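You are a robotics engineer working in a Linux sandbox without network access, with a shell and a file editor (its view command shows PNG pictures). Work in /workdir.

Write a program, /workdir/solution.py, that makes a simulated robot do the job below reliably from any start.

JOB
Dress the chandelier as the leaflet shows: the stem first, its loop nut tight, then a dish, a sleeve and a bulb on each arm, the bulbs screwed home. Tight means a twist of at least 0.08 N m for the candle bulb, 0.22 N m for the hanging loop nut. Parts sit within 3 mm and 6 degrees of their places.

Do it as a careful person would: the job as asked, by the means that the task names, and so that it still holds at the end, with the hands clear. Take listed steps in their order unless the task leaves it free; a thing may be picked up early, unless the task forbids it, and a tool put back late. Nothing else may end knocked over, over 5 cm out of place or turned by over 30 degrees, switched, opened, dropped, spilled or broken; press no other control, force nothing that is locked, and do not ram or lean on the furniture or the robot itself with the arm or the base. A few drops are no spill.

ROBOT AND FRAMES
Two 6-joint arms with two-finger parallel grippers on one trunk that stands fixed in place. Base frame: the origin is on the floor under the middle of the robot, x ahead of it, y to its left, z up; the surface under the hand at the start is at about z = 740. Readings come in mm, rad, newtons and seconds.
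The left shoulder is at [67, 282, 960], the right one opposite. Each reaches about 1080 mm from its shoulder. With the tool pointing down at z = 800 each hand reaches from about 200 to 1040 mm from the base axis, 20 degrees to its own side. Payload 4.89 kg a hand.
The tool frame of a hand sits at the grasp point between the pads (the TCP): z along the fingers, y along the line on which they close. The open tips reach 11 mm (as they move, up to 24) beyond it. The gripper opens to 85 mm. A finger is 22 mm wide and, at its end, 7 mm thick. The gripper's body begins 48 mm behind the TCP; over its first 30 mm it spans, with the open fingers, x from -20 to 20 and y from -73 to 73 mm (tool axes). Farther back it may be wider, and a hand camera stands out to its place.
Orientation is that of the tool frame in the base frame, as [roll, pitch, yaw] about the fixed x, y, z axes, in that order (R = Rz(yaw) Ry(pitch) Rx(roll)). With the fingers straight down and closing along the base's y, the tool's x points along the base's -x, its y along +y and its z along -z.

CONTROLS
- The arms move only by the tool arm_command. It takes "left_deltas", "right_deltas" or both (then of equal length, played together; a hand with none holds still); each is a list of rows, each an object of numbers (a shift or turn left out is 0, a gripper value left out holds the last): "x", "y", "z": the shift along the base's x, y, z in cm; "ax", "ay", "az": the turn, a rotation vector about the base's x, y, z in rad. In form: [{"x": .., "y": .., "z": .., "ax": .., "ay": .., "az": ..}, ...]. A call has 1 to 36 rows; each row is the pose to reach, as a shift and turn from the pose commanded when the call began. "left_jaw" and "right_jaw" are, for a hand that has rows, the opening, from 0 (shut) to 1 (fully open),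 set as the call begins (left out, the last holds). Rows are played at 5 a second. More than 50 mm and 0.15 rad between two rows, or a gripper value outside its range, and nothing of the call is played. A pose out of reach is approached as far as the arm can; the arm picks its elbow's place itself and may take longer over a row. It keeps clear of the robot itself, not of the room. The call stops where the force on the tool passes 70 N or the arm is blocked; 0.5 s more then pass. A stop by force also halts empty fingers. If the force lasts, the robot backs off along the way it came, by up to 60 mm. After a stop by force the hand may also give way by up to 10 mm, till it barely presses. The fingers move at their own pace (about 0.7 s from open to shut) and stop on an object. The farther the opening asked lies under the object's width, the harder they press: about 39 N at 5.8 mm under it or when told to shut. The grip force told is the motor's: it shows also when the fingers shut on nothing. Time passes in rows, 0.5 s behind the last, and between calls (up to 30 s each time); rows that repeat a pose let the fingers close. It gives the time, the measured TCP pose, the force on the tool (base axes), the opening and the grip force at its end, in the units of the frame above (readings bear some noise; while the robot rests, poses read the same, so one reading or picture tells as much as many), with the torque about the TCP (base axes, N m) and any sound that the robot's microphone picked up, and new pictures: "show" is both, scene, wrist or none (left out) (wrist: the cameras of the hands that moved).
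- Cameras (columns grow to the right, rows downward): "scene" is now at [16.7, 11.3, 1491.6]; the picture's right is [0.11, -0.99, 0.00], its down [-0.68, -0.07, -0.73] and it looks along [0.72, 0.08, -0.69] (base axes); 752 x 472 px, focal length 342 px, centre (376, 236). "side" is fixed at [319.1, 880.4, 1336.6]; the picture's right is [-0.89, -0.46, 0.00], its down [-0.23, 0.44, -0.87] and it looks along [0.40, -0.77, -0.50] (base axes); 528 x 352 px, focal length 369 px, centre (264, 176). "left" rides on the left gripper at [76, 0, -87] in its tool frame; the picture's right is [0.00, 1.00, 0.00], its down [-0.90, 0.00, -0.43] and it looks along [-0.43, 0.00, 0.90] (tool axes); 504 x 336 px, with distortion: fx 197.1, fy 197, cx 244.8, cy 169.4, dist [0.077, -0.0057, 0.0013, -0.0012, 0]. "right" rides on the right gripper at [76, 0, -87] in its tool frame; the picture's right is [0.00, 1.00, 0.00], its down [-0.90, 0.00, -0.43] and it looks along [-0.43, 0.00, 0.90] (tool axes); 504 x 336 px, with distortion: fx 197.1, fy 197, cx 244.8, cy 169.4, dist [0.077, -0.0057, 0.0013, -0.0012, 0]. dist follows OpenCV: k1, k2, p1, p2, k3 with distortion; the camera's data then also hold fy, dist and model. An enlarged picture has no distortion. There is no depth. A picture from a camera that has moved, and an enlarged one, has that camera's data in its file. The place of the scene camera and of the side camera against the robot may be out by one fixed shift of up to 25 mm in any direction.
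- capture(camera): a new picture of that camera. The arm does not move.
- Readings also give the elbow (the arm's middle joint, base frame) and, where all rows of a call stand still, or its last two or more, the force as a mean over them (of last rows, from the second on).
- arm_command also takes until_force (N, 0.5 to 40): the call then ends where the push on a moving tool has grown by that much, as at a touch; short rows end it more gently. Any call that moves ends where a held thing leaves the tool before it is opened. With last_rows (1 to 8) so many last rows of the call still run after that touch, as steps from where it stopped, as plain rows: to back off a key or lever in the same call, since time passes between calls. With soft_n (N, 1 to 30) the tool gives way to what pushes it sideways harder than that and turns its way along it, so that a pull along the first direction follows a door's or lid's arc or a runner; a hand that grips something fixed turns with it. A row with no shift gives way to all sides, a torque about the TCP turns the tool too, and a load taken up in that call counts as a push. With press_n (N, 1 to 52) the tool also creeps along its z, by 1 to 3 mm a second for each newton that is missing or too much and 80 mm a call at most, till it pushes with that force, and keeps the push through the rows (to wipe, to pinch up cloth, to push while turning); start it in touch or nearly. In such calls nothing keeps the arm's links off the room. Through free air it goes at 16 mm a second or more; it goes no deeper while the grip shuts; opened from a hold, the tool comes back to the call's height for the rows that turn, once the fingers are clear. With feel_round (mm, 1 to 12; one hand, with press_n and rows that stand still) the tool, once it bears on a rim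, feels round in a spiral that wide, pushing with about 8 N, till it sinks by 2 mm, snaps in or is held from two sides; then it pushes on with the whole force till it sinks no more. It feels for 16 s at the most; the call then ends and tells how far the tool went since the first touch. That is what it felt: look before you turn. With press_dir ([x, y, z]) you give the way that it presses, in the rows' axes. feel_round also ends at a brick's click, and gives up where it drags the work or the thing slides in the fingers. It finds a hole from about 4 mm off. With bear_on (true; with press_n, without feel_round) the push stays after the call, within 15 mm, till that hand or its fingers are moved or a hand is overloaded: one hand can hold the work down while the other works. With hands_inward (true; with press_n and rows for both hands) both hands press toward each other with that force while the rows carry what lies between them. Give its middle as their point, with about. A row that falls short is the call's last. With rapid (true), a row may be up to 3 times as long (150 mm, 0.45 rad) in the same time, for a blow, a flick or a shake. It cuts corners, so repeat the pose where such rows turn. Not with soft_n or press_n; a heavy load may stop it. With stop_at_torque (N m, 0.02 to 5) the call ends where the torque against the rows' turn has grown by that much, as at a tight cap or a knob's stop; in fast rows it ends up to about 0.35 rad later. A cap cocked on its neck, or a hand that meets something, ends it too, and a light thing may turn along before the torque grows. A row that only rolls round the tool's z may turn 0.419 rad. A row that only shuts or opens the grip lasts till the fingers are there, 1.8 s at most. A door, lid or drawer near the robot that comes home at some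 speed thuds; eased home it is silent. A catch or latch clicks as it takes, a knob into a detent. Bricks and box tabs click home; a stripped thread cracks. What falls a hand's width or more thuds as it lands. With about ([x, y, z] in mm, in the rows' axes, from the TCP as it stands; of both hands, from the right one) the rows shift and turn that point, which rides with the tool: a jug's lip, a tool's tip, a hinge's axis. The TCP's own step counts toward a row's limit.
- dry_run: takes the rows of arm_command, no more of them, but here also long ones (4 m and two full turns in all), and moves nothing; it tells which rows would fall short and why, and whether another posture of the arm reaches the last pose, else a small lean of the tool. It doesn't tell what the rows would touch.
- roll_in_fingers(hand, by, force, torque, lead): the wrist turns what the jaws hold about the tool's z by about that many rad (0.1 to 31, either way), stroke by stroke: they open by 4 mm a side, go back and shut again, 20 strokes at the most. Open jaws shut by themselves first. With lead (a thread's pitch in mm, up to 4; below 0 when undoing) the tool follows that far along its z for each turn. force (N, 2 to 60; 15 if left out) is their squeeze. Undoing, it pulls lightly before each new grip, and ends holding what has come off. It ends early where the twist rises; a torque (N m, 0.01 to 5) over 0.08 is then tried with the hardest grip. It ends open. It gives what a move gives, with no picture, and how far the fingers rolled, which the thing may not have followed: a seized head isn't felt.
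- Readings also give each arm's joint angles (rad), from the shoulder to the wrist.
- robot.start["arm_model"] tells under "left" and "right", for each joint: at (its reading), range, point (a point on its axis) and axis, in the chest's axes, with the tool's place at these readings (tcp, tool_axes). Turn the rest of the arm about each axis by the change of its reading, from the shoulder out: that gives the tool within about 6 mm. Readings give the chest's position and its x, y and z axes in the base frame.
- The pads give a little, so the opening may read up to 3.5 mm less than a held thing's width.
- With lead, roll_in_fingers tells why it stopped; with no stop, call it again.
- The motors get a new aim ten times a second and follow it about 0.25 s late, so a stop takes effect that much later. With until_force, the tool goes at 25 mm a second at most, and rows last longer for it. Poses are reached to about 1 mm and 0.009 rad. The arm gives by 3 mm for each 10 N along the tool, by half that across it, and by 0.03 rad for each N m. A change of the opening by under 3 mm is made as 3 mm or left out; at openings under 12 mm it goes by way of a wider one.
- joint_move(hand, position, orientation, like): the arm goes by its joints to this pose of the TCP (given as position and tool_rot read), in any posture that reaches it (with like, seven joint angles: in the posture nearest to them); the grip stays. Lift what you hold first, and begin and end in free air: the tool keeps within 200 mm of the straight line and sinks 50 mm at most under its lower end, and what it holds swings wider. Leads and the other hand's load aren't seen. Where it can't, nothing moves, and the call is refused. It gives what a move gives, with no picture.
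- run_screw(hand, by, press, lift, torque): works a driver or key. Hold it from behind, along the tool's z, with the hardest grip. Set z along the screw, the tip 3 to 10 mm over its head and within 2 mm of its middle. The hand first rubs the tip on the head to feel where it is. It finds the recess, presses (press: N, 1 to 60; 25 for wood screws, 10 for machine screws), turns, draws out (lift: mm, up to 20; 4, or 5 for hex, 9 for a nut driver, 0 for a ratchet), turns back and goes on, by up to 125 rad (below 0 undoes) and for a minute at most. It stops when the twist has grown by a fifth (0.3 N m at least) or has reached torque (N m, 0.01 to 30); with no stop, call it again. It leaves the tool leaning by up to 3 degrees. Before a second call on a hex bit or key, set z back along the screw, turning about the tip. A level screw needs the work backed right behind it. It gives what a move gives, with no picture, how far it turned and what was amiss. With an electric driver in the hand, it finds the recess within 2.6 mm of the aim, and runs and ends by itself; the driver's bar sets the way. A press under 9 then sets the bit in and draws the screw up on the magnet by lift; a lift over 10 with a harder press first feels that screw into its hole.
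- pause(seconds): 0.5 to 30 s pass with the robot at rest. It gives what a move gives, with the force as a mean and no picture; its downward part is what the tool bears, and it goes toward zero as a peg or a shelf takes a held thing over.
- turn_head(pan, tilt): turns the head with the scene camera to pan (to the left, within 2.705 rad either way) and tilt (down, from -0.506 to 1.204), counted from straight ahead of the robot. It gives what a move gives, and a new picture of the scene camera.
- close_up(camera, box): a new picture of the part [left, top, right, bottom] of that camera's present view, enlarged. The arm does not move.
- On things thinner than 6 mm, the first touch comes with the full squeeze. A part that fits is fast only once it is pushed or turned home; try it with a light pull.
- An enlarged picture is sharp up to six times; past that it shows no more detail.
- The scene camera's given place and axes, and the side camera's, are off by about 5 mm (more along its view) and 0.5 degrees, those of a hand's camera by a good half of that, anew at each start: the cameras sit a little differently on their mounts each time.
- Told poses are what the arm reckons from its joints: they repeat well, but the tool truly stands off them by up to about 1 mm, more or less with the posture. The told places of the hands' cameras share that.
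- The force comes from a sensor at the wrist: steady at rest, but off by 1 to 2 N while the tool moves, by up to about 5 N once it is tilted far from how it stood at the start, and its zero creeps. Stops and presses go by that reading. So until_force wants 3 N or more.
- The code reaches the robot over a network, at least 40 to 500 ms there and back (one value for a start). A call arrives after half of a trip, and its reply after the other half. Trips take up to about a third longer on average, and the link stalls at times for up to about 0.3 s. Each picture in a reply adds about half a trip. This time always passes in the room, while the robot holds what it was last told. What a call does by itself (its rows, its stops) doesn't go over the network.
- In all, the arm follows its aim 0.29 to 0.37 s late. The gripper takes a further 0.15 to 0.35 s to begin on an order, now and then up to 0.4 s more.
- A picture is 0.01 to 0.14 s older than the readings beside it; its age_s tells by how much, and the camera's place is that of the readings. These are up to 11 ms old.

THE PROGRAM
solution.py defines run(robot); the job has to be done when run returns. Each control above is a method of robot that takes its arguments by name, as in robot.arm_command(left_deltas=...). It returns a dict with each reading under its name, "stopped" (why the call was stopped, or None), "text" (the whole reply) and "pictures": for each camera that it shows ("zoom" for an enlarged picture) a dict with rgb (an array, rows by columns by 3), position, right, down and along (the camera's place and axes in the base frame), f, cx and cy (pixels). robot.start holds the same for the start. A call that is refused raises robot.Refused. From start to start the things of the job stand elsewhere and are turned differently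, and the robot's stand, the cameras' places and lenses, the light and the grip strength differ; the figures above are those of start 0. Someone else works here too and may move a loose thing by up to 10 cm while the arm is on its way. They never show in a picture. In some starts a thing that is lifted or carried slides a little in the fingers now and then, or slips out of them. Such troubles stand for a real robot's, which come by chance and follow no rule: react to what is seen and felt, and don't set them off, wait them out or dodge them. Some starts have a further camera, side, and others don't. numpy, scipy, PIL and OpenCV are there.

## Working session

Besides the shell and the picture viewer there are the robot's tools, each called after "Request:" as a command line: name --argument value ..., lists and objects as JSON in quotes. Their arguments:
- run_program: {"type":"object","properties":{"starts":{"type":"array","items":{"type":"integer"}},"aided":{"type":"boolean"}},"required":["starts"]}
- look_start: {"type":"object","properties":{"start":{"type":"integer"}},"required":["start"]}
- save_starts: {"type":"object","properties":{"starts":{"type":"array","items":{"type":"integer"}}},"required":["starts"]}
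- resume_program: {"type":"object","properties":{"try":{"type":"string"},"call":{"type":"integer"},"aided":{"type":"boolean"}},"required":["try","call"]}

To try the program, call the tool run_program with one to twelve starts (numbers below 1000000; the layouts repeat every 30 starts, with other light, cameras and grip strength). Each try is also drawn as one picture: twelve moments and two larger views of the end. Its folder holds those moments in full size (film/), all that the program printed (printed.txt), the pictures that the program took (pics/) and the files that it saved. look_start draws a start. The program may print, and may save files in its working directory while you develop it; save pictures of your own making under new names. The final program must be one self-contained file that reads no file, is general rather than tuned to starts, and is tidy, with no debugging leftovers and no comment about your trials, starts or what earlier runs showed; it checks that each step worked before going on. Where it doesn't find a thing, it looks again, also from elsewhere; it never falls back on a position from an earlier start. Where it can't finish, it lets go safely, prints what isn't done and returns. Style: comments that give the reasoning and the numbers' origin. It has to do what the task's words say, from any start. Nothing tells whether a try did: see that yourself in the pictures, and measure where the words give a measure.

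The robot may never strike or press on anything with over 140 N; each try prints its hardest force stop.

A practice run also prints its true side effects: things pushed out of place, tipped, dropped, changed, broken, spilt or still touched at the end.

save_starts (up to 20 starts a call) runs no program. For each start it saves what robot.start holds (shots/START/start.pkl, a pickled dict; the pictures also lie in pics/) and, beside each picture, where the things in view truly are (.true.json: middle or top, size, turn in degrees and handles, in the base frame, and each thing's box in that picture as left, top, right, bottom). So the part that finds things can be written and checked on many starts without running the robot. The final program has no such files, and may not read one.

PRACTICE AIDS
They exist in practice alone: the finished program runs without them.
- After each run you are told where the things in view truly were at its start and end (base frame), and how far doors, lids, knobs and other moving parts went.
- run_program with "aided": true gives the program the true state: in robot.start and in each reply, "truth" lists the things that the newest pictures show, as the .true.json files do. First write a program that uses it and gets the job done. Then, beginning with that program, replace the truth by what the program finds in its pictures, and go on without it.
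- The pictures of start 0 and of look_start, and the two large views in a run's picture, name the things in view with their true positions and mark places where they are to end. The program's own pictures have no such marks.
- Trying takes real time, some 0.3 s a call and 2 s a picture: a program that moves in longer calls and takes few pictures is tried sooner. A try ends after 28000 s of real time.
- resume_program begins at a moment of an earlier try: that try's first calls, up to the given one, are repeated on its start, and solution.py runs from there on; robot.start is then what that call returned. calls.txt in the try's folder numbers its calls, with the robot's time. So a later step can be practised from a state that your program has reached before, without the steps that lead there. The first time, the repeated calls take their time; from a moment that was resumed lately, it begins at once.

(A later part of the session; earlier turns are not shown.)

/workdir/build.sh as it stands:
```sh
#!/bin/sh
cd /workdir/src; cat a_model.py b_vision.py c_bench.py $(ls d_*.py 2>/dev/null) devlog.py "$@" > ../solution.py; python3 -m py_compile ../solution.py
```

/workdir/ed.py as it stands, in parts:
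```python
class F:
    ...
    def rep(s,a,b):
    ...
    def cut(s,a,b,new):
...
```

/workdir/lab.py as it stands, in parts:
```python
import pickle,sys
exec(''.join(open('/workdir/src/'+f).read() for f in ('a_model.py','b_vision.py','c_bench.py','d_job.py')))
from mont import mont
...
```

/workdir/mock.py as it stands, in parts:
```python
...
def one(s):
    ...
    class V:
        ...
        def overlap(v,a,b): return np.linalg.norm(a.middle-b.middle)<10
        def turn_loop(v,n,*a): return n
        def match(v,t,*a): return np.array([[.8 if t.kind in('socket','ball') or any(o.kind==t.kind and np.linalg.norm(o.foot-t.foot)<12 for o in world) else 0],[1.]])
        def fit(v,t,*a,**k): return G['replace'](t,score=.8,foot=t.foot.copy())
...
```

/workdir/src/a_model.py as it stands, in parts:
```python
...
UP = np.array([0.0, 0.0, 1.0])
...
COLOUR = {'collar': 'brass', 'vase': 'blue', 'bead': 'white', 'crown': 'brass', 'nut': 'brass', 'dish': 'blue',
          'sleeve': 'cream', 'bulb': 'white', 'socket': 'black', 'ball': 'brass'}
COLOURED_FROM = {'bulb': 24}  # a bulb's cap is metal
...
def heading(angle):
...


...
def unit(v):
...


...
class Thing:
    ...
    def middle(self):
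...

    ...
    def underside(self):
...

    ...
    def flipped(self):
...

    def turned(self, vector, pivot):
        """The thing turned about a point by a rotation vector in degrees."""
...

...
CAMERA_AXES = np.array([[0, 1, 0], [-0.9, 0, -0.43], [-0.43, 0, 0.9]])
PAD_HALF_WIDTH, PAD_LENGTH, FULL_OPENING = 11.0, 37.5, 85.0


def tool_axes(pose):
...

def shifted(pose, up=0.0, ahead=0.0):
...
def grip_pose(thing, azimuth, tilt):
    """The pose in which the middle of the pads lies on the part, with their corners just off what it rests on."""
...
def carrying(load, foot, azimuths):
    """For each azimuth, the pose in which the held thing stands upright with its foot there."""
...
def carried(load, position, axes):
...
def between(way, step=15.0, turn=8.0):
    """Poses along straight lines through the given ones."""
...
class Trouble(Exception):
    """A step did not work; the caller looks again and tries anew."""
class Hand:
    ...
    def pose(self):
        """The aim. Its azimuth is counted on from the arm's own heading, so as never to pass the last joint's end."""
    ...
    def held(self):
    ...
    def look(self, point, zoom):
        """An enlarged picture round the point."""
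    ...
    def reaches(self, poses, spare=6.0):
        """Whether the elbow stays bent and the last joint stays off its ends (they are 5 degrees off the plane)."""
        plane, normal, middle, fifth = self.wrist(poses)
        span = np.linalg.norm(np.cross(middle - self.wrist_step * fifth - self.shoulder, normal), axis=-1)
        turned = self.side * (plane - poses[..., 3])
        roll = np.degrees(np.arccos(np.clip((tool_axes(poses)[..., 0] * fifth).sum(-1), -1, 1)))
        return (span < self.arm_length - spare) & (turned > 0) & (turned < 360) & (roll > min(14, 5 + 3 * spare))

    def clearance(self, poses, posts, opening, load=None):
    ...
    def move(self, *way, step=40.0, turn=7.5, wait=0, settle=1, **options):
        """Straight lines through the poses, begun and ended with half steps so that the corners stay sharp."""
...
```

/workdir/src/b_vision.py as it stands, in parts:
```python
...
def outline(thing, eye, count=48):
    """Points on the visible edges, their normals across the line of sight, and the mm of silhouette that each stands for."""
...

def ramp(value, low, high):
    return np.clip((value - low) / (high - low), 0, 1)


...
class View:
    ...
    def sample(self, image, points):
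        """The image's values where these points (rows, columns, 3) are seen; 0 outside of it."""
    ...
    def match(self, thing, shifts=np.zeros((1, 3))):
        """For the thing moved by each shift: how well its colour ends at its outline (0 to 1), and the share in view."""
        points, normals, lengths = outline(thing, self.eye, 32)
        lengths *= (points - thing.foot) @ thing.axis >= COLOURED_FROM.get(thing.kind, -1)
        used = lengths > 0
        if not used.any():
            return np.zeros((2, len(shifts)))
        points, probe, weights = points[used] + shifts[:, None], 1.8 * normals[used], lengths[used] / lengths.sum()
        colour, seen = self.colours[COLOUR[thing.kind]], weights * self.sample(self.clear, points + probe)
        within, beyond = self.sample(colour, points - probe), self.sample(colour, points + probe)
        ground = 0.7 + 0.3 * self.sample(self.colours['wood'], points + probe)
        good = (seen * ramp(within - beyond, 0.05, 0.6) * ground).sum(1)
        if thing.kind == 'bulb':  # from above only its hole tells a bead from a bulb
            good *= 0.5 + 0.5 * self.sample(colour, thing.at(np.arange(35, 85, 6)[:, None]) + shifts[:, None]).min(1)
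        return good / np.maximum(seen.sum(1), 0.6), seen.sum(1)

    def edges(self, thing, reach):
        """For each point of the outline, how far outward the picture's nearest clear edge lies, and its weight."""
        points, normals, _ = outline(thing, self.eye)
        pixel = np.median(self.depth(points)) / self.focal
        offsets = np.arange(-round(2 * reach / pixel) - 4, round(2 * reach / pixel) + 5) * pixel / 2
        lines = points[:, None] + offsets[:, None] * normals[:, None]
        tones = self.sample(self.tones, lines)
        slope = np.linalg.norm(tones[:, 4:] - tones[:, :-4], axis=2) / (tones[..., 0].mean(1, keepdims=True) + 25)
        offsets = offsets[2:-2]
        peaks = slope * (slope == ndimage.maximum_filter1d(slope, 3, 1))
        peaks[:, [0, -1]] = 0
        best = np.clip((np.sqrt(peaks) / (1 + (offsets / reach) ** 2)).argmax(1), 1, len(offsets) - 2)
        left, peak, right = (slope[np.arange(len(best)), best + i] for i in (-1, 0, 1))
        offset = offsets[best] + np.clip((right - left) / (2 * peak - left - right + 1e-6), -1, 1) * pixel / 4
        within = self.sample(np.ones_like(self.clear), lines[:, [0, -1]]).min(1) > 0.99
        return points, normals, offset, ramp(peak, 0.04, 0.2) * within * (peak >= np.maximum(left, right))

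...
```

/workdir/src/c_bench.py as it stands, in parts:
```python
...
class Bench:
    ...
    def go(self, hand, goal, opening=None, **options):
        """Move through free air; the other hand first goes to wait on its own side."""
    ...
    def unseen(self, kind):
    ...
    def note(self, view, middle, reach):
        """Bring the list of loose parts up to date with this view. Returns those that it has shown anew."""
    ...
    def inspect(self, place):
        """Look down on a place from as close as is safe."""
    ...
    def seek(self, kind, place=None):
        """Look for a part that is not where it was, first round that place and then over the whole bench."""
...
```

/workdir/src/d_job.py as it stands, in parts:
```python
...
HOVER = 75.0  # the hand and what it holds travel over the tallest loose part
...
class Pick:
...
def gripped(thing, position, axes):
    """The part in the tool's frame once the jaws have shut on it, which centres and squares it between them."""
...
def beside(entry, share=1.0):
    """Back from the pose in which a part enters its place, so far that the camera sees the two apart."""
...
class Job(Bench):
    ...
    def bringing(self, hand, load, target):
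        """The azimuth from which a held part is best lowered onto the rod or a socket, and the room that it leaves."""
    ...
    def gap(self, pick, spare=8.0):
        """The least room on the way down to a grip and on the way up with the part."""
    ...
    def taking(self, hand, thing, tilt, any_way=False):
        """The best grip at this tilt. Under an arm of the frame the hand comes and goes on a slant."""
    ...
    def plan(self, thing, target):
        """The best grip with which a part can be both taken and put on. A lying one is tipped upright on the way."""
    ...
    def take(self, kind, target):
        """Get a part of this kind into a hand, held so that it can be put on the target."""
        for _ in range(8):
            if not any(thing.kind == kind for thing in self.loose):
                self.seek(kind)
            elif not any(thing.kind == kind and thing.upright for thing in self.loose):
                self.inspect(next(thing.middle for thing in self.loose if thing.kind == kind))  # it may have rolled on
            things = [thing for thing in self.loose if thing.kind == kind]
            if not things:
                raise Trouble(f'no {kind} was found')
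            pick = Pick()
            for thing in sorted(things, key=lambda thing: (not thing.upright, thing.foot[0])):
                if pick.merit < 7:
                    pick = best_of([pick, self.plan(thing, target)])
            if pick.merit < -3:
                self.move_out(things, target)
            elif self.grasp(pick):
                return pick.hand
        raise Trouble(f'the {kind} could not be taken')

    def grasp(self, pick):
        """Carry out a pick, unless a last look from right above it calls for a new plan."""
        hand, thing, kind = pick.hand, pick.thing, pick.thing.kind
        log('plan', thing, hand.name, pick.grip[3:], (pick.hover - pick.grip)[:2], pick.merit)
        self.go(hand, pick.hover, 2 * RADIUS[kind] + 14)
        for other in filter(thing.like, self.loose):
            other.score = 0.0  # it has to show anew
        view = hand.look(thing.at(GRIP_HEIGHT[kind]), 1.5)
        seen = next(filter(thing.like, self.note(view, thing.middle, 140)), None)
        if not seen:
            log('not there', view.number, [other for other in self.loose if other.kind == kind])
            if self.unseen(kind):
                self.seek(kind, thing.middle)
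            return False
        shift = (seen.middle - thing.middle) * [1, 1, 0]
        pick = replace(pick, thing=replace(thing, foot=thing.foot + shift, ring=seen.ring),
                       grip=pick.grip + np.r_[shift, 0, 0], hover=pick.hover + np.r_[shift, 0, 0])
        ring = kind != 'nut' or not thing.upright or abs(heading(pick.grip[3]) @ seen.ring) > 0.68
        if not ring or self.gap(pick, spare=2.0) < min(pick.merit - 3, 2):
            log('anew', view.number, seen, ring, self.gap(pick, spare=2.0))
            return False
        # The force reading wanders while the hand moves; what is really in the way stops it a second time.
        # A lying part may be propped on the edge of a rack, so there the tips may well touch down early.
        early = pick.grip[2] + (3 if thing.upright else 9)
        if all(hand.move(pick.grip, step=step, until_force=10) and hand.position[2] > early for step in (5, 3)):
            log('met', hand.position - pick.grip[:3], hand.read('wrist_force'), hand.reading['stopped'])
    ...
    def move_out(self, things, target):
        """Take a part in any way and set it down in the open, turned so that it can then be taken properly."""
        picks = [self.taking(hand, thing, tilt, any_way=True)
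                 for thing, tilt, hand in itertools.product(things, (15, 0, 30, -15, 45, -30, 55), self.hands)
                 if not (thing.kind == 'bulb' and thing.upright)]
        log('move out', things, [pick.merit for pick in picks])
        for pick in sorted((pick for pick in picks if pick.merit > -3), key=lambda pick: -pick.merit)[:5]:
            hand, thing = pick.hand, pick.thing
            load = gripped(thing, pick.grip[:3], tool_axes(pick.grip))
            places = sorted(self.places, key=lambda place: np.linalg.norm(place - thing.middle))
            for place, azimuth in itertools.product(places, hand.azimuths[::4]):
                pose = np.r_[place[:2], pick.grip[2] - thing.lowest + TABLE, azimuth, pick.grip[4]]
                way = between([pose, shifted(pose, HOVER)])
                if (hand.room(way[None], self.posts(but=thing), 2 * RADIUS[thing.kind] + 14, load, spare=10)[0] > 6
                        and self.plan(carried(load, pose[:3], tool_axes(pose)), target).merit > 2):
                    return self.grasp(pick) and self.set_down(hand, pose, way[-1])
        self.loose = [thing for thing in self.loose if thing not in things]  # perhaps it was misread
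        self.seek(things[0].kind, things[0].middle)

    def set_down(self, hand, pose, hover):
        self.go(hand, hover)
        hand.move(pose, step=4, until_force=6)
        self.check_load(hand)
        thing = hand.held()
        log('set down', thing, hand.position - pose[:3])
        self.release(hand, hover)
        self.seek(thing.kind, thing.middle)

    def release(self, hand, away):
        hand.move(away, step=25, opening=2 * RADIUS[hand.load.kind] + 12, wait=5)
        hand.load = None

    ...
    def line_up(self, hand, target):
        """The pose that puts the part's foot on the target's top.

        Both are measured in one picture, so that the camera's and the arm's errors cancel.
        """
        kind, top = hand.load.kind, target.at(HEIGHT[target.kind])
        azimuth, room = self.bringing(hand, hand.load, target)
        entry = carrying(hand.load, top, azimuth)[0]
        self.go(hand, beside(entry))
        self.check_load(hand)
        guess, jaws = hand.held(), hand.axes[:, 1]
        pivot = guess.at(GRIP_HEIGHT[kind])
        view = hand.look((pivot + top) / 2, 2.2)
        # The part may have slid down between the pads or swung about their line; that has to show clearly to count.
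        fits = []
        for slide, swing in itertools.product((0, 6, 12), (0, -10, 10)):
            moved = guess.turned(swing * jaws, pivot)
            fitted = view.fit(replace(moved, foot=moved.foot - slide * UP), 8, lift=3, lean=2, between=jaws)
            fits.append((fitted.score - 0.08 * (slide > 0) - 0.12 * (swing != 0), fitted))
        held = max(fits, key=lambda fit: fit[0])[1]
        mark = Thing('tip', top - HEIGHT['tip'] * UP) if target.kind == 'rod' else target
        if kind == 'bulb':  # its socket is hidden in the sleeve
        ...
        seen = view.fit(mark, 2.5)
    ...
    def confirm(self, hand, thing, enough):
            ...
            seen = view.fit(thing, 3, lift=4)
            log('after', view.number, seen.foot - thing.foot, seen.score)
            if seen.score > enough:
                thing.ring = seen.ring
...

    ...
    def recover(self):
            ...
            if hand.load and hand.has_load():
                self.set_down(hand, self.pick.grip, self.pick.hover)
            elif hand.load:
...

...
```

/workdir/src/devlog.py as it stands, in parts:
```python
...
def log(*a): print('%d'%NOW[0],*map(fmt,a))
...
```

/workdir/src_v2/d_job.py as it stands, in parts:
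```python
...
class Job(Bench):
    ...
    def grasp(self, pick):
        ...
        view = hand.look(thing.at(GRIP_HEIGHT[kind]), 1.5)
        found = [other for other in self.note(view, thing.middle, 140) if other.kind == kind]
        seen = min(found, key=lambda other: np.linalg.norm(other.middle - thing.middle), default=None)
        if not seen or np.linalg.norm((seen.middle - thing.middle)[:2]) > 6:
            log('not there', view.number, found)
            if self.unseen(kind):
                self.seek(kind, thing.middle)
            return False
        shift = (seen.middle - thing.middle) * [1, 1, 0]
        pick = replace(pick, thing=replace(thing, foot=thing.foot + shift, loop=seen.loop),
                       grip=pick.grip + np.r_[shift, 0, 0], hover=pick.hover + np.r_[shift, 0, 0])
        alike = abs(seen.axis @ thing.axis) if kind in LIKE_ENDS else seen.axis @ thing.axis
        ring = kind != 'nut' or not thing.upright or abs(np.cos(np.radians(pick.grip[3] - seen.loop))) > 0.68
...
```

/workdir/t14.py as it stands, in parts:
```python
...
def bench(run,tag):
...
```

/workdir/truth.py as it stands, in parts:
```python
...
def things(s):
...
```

```bash
cd /workdir && cat t17.py; cat > t22.py <<'E'
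from t14 import *
b=bench('018_start14','04'); b.loose=[t for t in b.loose if t.kind!='nut']
rod=b.frame.rod(); h=b.hands[1]
for place in ((822,-289),(700,-300)):
  for brg in (42,0,90,180):
    for sl in (-16,0):
        ax=unit(heading(brg)+np.tan(np.radians(sl))*UP); t=Thing('nut',np.array([*place,757.8 if sl else 753.8]),ax,heading(brg+90))
        out=[]
        for tilt in range(45,86,5):
            p=b.taking(h,t,tilt-90+sl)
            out.append('%d/%s'%(p.merit, '%d'%b.bringing(h,gripped(t,p.grip[:3],tool_axes(p.grip)),rod)[1] if p.hand else '-'))
        print(place,brg,sl,'%.1f'%t.underside(),out)
print(b.places)
E
python3 t22.py
```

```text
from t8 import *
def scene(s,kind,rng):
    b=mk(s); b.places=[t.foot.copy() for t in b.loose if t.kind not in RACK_FOOT]
    last=[i for i,(k,a) in enumerate(STEPS) if k==kind][-1]
    src=[t for t in b.loose if t.kind==kind]; origin=src[rng.integers(len(src))].foot if src else b.frame.base+[-50,-380,0]
    for k,a in STEPS[:last]:
        tg=b.frame.rod() if a is None else b.frame.socket(a); b.fitted.append(Thing(k,np.r_[tg.foot[:2],740+SEAT[k]]))
    b.loose=[t for t in b.loose if t.kind not in [k for k,a in STEPS[:last+1]]]
    a=STEPS[last][1]; target=b.frame.rod() if a is None else b.frame.socket(a)
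    while True:
        opts=[t for t in resting(kind,origin+np.r_[rng.normal(0,55,2),0],True) if not t.upright]
        t=opts[rng.integers(len(opts))]; t=t.turned(rng.uniform(-10,10)*UP,t.middle)
        raised=t.lowest>742
        if not b.borne(t,raised): continue
        P=b.posts(); P=P[P[:,2]<100]
        if raised: P=P[P[:,4]>770]
        if gaps(t.balls()[None],P)[0]>-1: break
    b.loose.append(t); return b,t,target
if __name__=='__main__':
  import builtins
  kind=sys.argv[1]
  for n in range(int(sys.argv[2])):
    rng=np.random.default_rng(n); b,t,target=scene(n%30,kind,rng); t0=time.time()
    p=b.plan(t,target); out='%d mid%s brg%d sl%d: '%(n,t.middle.round(),bearing(t.axis),np.degrees(np.arcsin(t.axis[2])))
    if p.merit>=-3: out+='direct %s %s m%.0f'%(p.hand.name[0],p.grip[3:].round(),p.merit)
    else:
        res=[]
        def grasp(pick): res.append('pick %s %s m%.0f'%(pick.hand.name[0],pick.grip[3:].round(),pick.merit)); b.loose.remove(t); b.pick=pick; pick.hand.load=gripped(pick.thing,pick.grip[:3],tool_axes(pick.grip)); return True
        b.grasp=grasp; b.set_down=lambda h,pose,hover: res.append('-> %s'%pose.round()); b.seek=lambda *a: res.append('NO PICK')
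        globals()['log']=lambda *a: None
        import lab; lab.log=lambda *a: None
        try: b.move_out([t],target)
        except Trouble as e: res.append('NO PLACE')
        out+=' '.join(res)
    print(out,'%.0fs'%(time.time()-t0),flush=True)
(822, -289) 42 -16 739.8 ['-99/-', '-99/-', '-99/-', '-99/-', '-23/10', '-19/10', '-18/10', '-13/10', '-9/11']
(822, -289) 42 0 740.0 ['-99/-', '-22/10', '-18/11', '-17/11', '-14/10', '-9/10', '-5/10', '-4/10', '0/11']
(822, -289) 0 -16 739.8 ['-99/-', '-99/-', '-99/-', '-99/-', '-99/-', '-99/-', '-35/10', '-24/11', '-21/11']
(822, -289) 0 0 740.0 ['-99/-', '-99/-', '-99/-', '-35/11', '-24/10', '-20/10', '-14/10', '-9/10', '-9/11']
(822, -289) 90 -16 739.8 ['-11/-99', '-4/-99', '1/8', '0/9', '0/10', '0/10', '-1/10', '-2/11', '0/11']
(822, -289) 90 0 740.0 ['-1/9', '0/10', '0/11', '-2/11', '-3/10', '0/10', '3/10', '2/10', '1/11']
(822, -289) 180 -16 739.8 ['-8/-99', '3/-99', '12/8', '12/9', '12/10', '12/10', '12/10', '12/10', '12/11']
(822, -289) 180 0 740.0 ['12/9', '12/10', '12/11', '12/11', '12/10', '12/10', '12/10', '12/10', '12/11']
(700, -300) 42 -16 739.8 ['-8/-99', '3/-99', '12/8', '12/9', '12/10', '12/10', '12/10', '12/10', '12/11']
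(700, -300) 42 0 740.0 ['12/9', '12/10', '12/11', '12/11', '12/10', '12/10', '12/10', '12/10', '12/11']
(700, -300) 0 -16 739.8 ['-99/-', '-99/-', '-99/-', '-99/-', '-99/-', '2/10', '2/10', '2/11', '3/11']
(700, -300) 0 0 740.0 ['-99/-', '-99/-', '0/11', '1/11', '1/10', '2/10', '6/10', '7/10', '7/11']
(700, -300) 90 -16 739.8 ['-9/-99', '0/-99', '11/8', '12/9', '12/10', '12/10', '12/10', '12/10', '12/11']
(700, -300) 90 0 740.0 ['12/9', '12/10', '12/11', '12/11', '12/10', '12/10', '12/10', '12/10', '12/11']
(700, -300) 180 -16 739.8 ['-8/-99', '3/-99', '12/8', '12/9', '12/10', '12/10', '12/10', '12/10', '12/11']
(700, -300) 180 0 740.0 ['12/9', '12/10', '12/11', '12/11', '12/10', '12/10', '12/10', '12/10', '12/11']
[array([ 929.24, -125.14,  739.65]), array([712.22, -92.25, 739.79]), array([ 805.74, -311.38,  739.85]), array([ 832.23, -150.48,  739.04]), array([ 678.52, -288.1 ,  739.97]), array([785.02, 494.81, 740.09]), array([797.67, 401.52, 740.01]), array([797.4 , 272.32, 740.04]), array([690.29, 351.79, 740.1 ]), array([752.61, 169.11, 740.33])]
```

```bash
cd /workdir && rm -rf src_v3 && cp -r src src_v3 && python3 - <<'E'
from ed import F
a=F('a_model.py')
a.rep('''        """Whether the elbow stays bent and the last joint stays off its ends (they are 5 degrees off the plane)."""
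''','''        """Whether the elbow stays bent, the last joint stays off its ends and the wrist stays over the bench."""
''')
a.rep('''        return (span < self.arm_length - spare) & (turned > 0) & (turned < 360) & (roll > min(14, 5 + 3 * spare))
''','''        aside = np.abs([middle[..., 1], (middle - 100 * fifth + 130 * self.side * normal)[..., 1]]).max(0)
        # The last joint's ends are 5 degrees off the arm's plane.
        wound = (turned <= 0) | (turned >= 360) | (roll <= min(14, 5 + 3 * spare))
        return (span < self.arm_length - spare) & ~wound & (aside < SIDE_LIMIT - spare)
''')
a.rep('''PAD_HALF_WIDTH, PAD_LENGTH, FULL_OPENING = 11.0, 37.5, 85.0
''','''PAD_HALF_WIDTH, FULL_OPENING = 11.0, 85.0
SIDE_LIMIT = 635.0  # the bench is 1200 mm wide, and furniture may stand a hand's width beyond its ends
''')
b=F('b_vision.py')
b.rep('''    def edges(self, thing, reach):''','''    def filled(self, thing):
        """The share of the thing's outline, as far as it is in view, that has its colour just within."""
        points, normals, lengths = outline(thing, self.eye, 32)
        within = (points - 2 * normals)[None]
        seen = self.sample(self.clear, within) * (lengths > 0) * coloured(thing, points)
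        return (seen * self.sample(self.colours[COLOUR[thing.kind]], within)).sum() / max(seen.sum(), 1)

    def edges(self, thing, reach):''')
b.rep('''        lengths *= (points - thing.foot) @ thing.axis >= COLOURED_FROM.get(thing.kind, -1)
''','''        lengths *= coloured(thing, points)
''')
b.rep('''def ramp(value, low, high):''','''def coloured(thing, points):
    return (points - thing.foot) @ thing.axis >= COLOURED_FROM.get(thing.kind, -1)


def ramp(value, low, high):''')
d=F('d_job.py')
d.cut('''        for _ in range(8):
            if not any(thing.kind == kind for thing in self.loose):''','''            things = [thing for''','''        for count in range(6):
            if not any(thing.kind == kind for thing in self.loose):
                self.seek(kind)
            elif not count and not any(thing.kind == kind and thing.upright for thing in self.loose):
                self.inspect(next(thing.middle for thing in self.loose if thing.kind == kind))  # it may have rolled on
''')
d.cut('''        seen = next(filter(thing.like, self.note(''','''        ring = kind != 'nut' ''','''        found = [other for other in self.note(view, thing.middle, 140) if other.kind == kind]
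        seen = next(filter(thing.like, found), None)
        if not seen:
            log('not there', view.number, [other for other in self.loose if other.kind == kind])
            if self.unseen(kind) and all(np.linalg.norm(other.middle - thing.middle) > 30 for other in found):
                self.seek(kind, thing.middle)
            return False
        thing = seen if seen.axis @ thing.axis > 0 else seen.flipped()
        grip = grip_pose(thing, *pick.grip[3:])
        pick = replace(pick, thing=thing, grip=grip, hover=grip + pick.hover - pick.grip)
''')
d.cut('''                way = between([pose, shifted(pose, HOVER)])''','''    def set_down(''','''                back = Pick(0.0, hand, carried(load, pose[:3], tool_axes(pose)), pose, shifted(pose, HOVER))
                if self.gap(back, spare=10) > 4 and self.plan(back.thing, target).merit > 2:
                    return self.grasp(pick) and self.set_down(back)
        self.loose = [thing for thing in self.loose if thing not in things]  # perhaps it was misread
        self.seek(things[0].kind, things[0].middle)
        raise Trouble(f'the fingers cannot get at the {things[0].kind}')

''')
d.cut('''    def set_down(''','''    def release(''','''    def set_down(self, pick):
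        """A pick in reverse."""
        hand = pick.hand
        self.go(hand, pick.hover)
        hand.move(pick.grip, step=4, until_force=6)
        thing = hand.held()
        log('set down', thing, hand.position - pick.grip[:3])
        self.release(hand, pick.hover)
        self.seek(thing.kind, thing.middle)

''')
d.rep('''self.set_down(hand, self.pick.grip, self.pick.hover)''','''self.set_down(self.pick)''')
d.rep('''        entry = carrying(hand.load, top, azimuth)[0]
        self.go(hand, beside(entry))''','''        if room < -6:
            raise Trouble(f'the {kind} cannot be put on as it is held')
        self.go(hand, beside(carrying(hand.load, top, azimuth)[0]))''')
d.cut('''        view = hand.look((pivot + top) / 2, 2.2)''','''        held = max(fits''','''        view = hand.look((pivot + top) / 2, 1.6 if kind == 'bulb' else 2.2)  # a bulb stands close to the camera
        # The part may have slid down between the pads, and one that lay may lean about their line. From above either
        # shows only faintly, so it has to show clearly to count.
        swings = (0,) if self.pick.thing.upright else (0, -10, 10)
        fits = []
        for slide, swing, reach in itertools.product((0, 6, 12), swings, (2.5, 8)):
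            moved = guess.turned(swing * jaws, pivot)
            fitted = view.fit(replace(moved, foot=moved.foot - slide * UP), reach, lift=3, lean=2, between=jaws)
            fits.append((fitted.score - 0.08 * (slide > 0) - 0.12 * (swing != 0), fitted))
''')
d.rep('''seen.foot - thing.foot, seen.score)
            if seen.score > enough:''','''seen.foot - thing.foot, seen.score, view.filled(seen))
            if seen.score > enough and view.filled(seen) > 0.3:''')
E
sed -i 's/        def turn_loop(v,n,\*a): return n/        def filled(v,t): return 1./' mock.py; sed -i 's/b.set_down=lambda h,pose,hover: res.append(.-> %s.%pose.round())/b.set_down=lambda p: res.append("-> %s"%p.grip.round())/' t17.py; grep -n PAD_LENGTH src/*.py; ./build.sh main.py; (python3 mock.py -c $(seq 0 2 29) > /tmp/m0 & python3 mock.py -c $(seq 1 2 29) > /tmp/m1; wait); cat /tmp/m0 /tmp/m1 | grep -v dressed | cut -c1-130 | awk '/sim/{printf "%s:%s ",$1,$NF; next} {print}'
```

```text
0:20 2:20 4:20 6:20 8:20 10:20 12:20 14:20 16:20 18:20 20:20 22:20 24:20 26:20 28:20 1:20 3:20 5:20 7:20 9:20 11:20 13:20 15:20 17:20 19:20     21 3 4.5 right [ 924. -103.  766.  100.   35.] <genexpr> grasp
21:20 23:20 25:20 27:20 29:20 
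```

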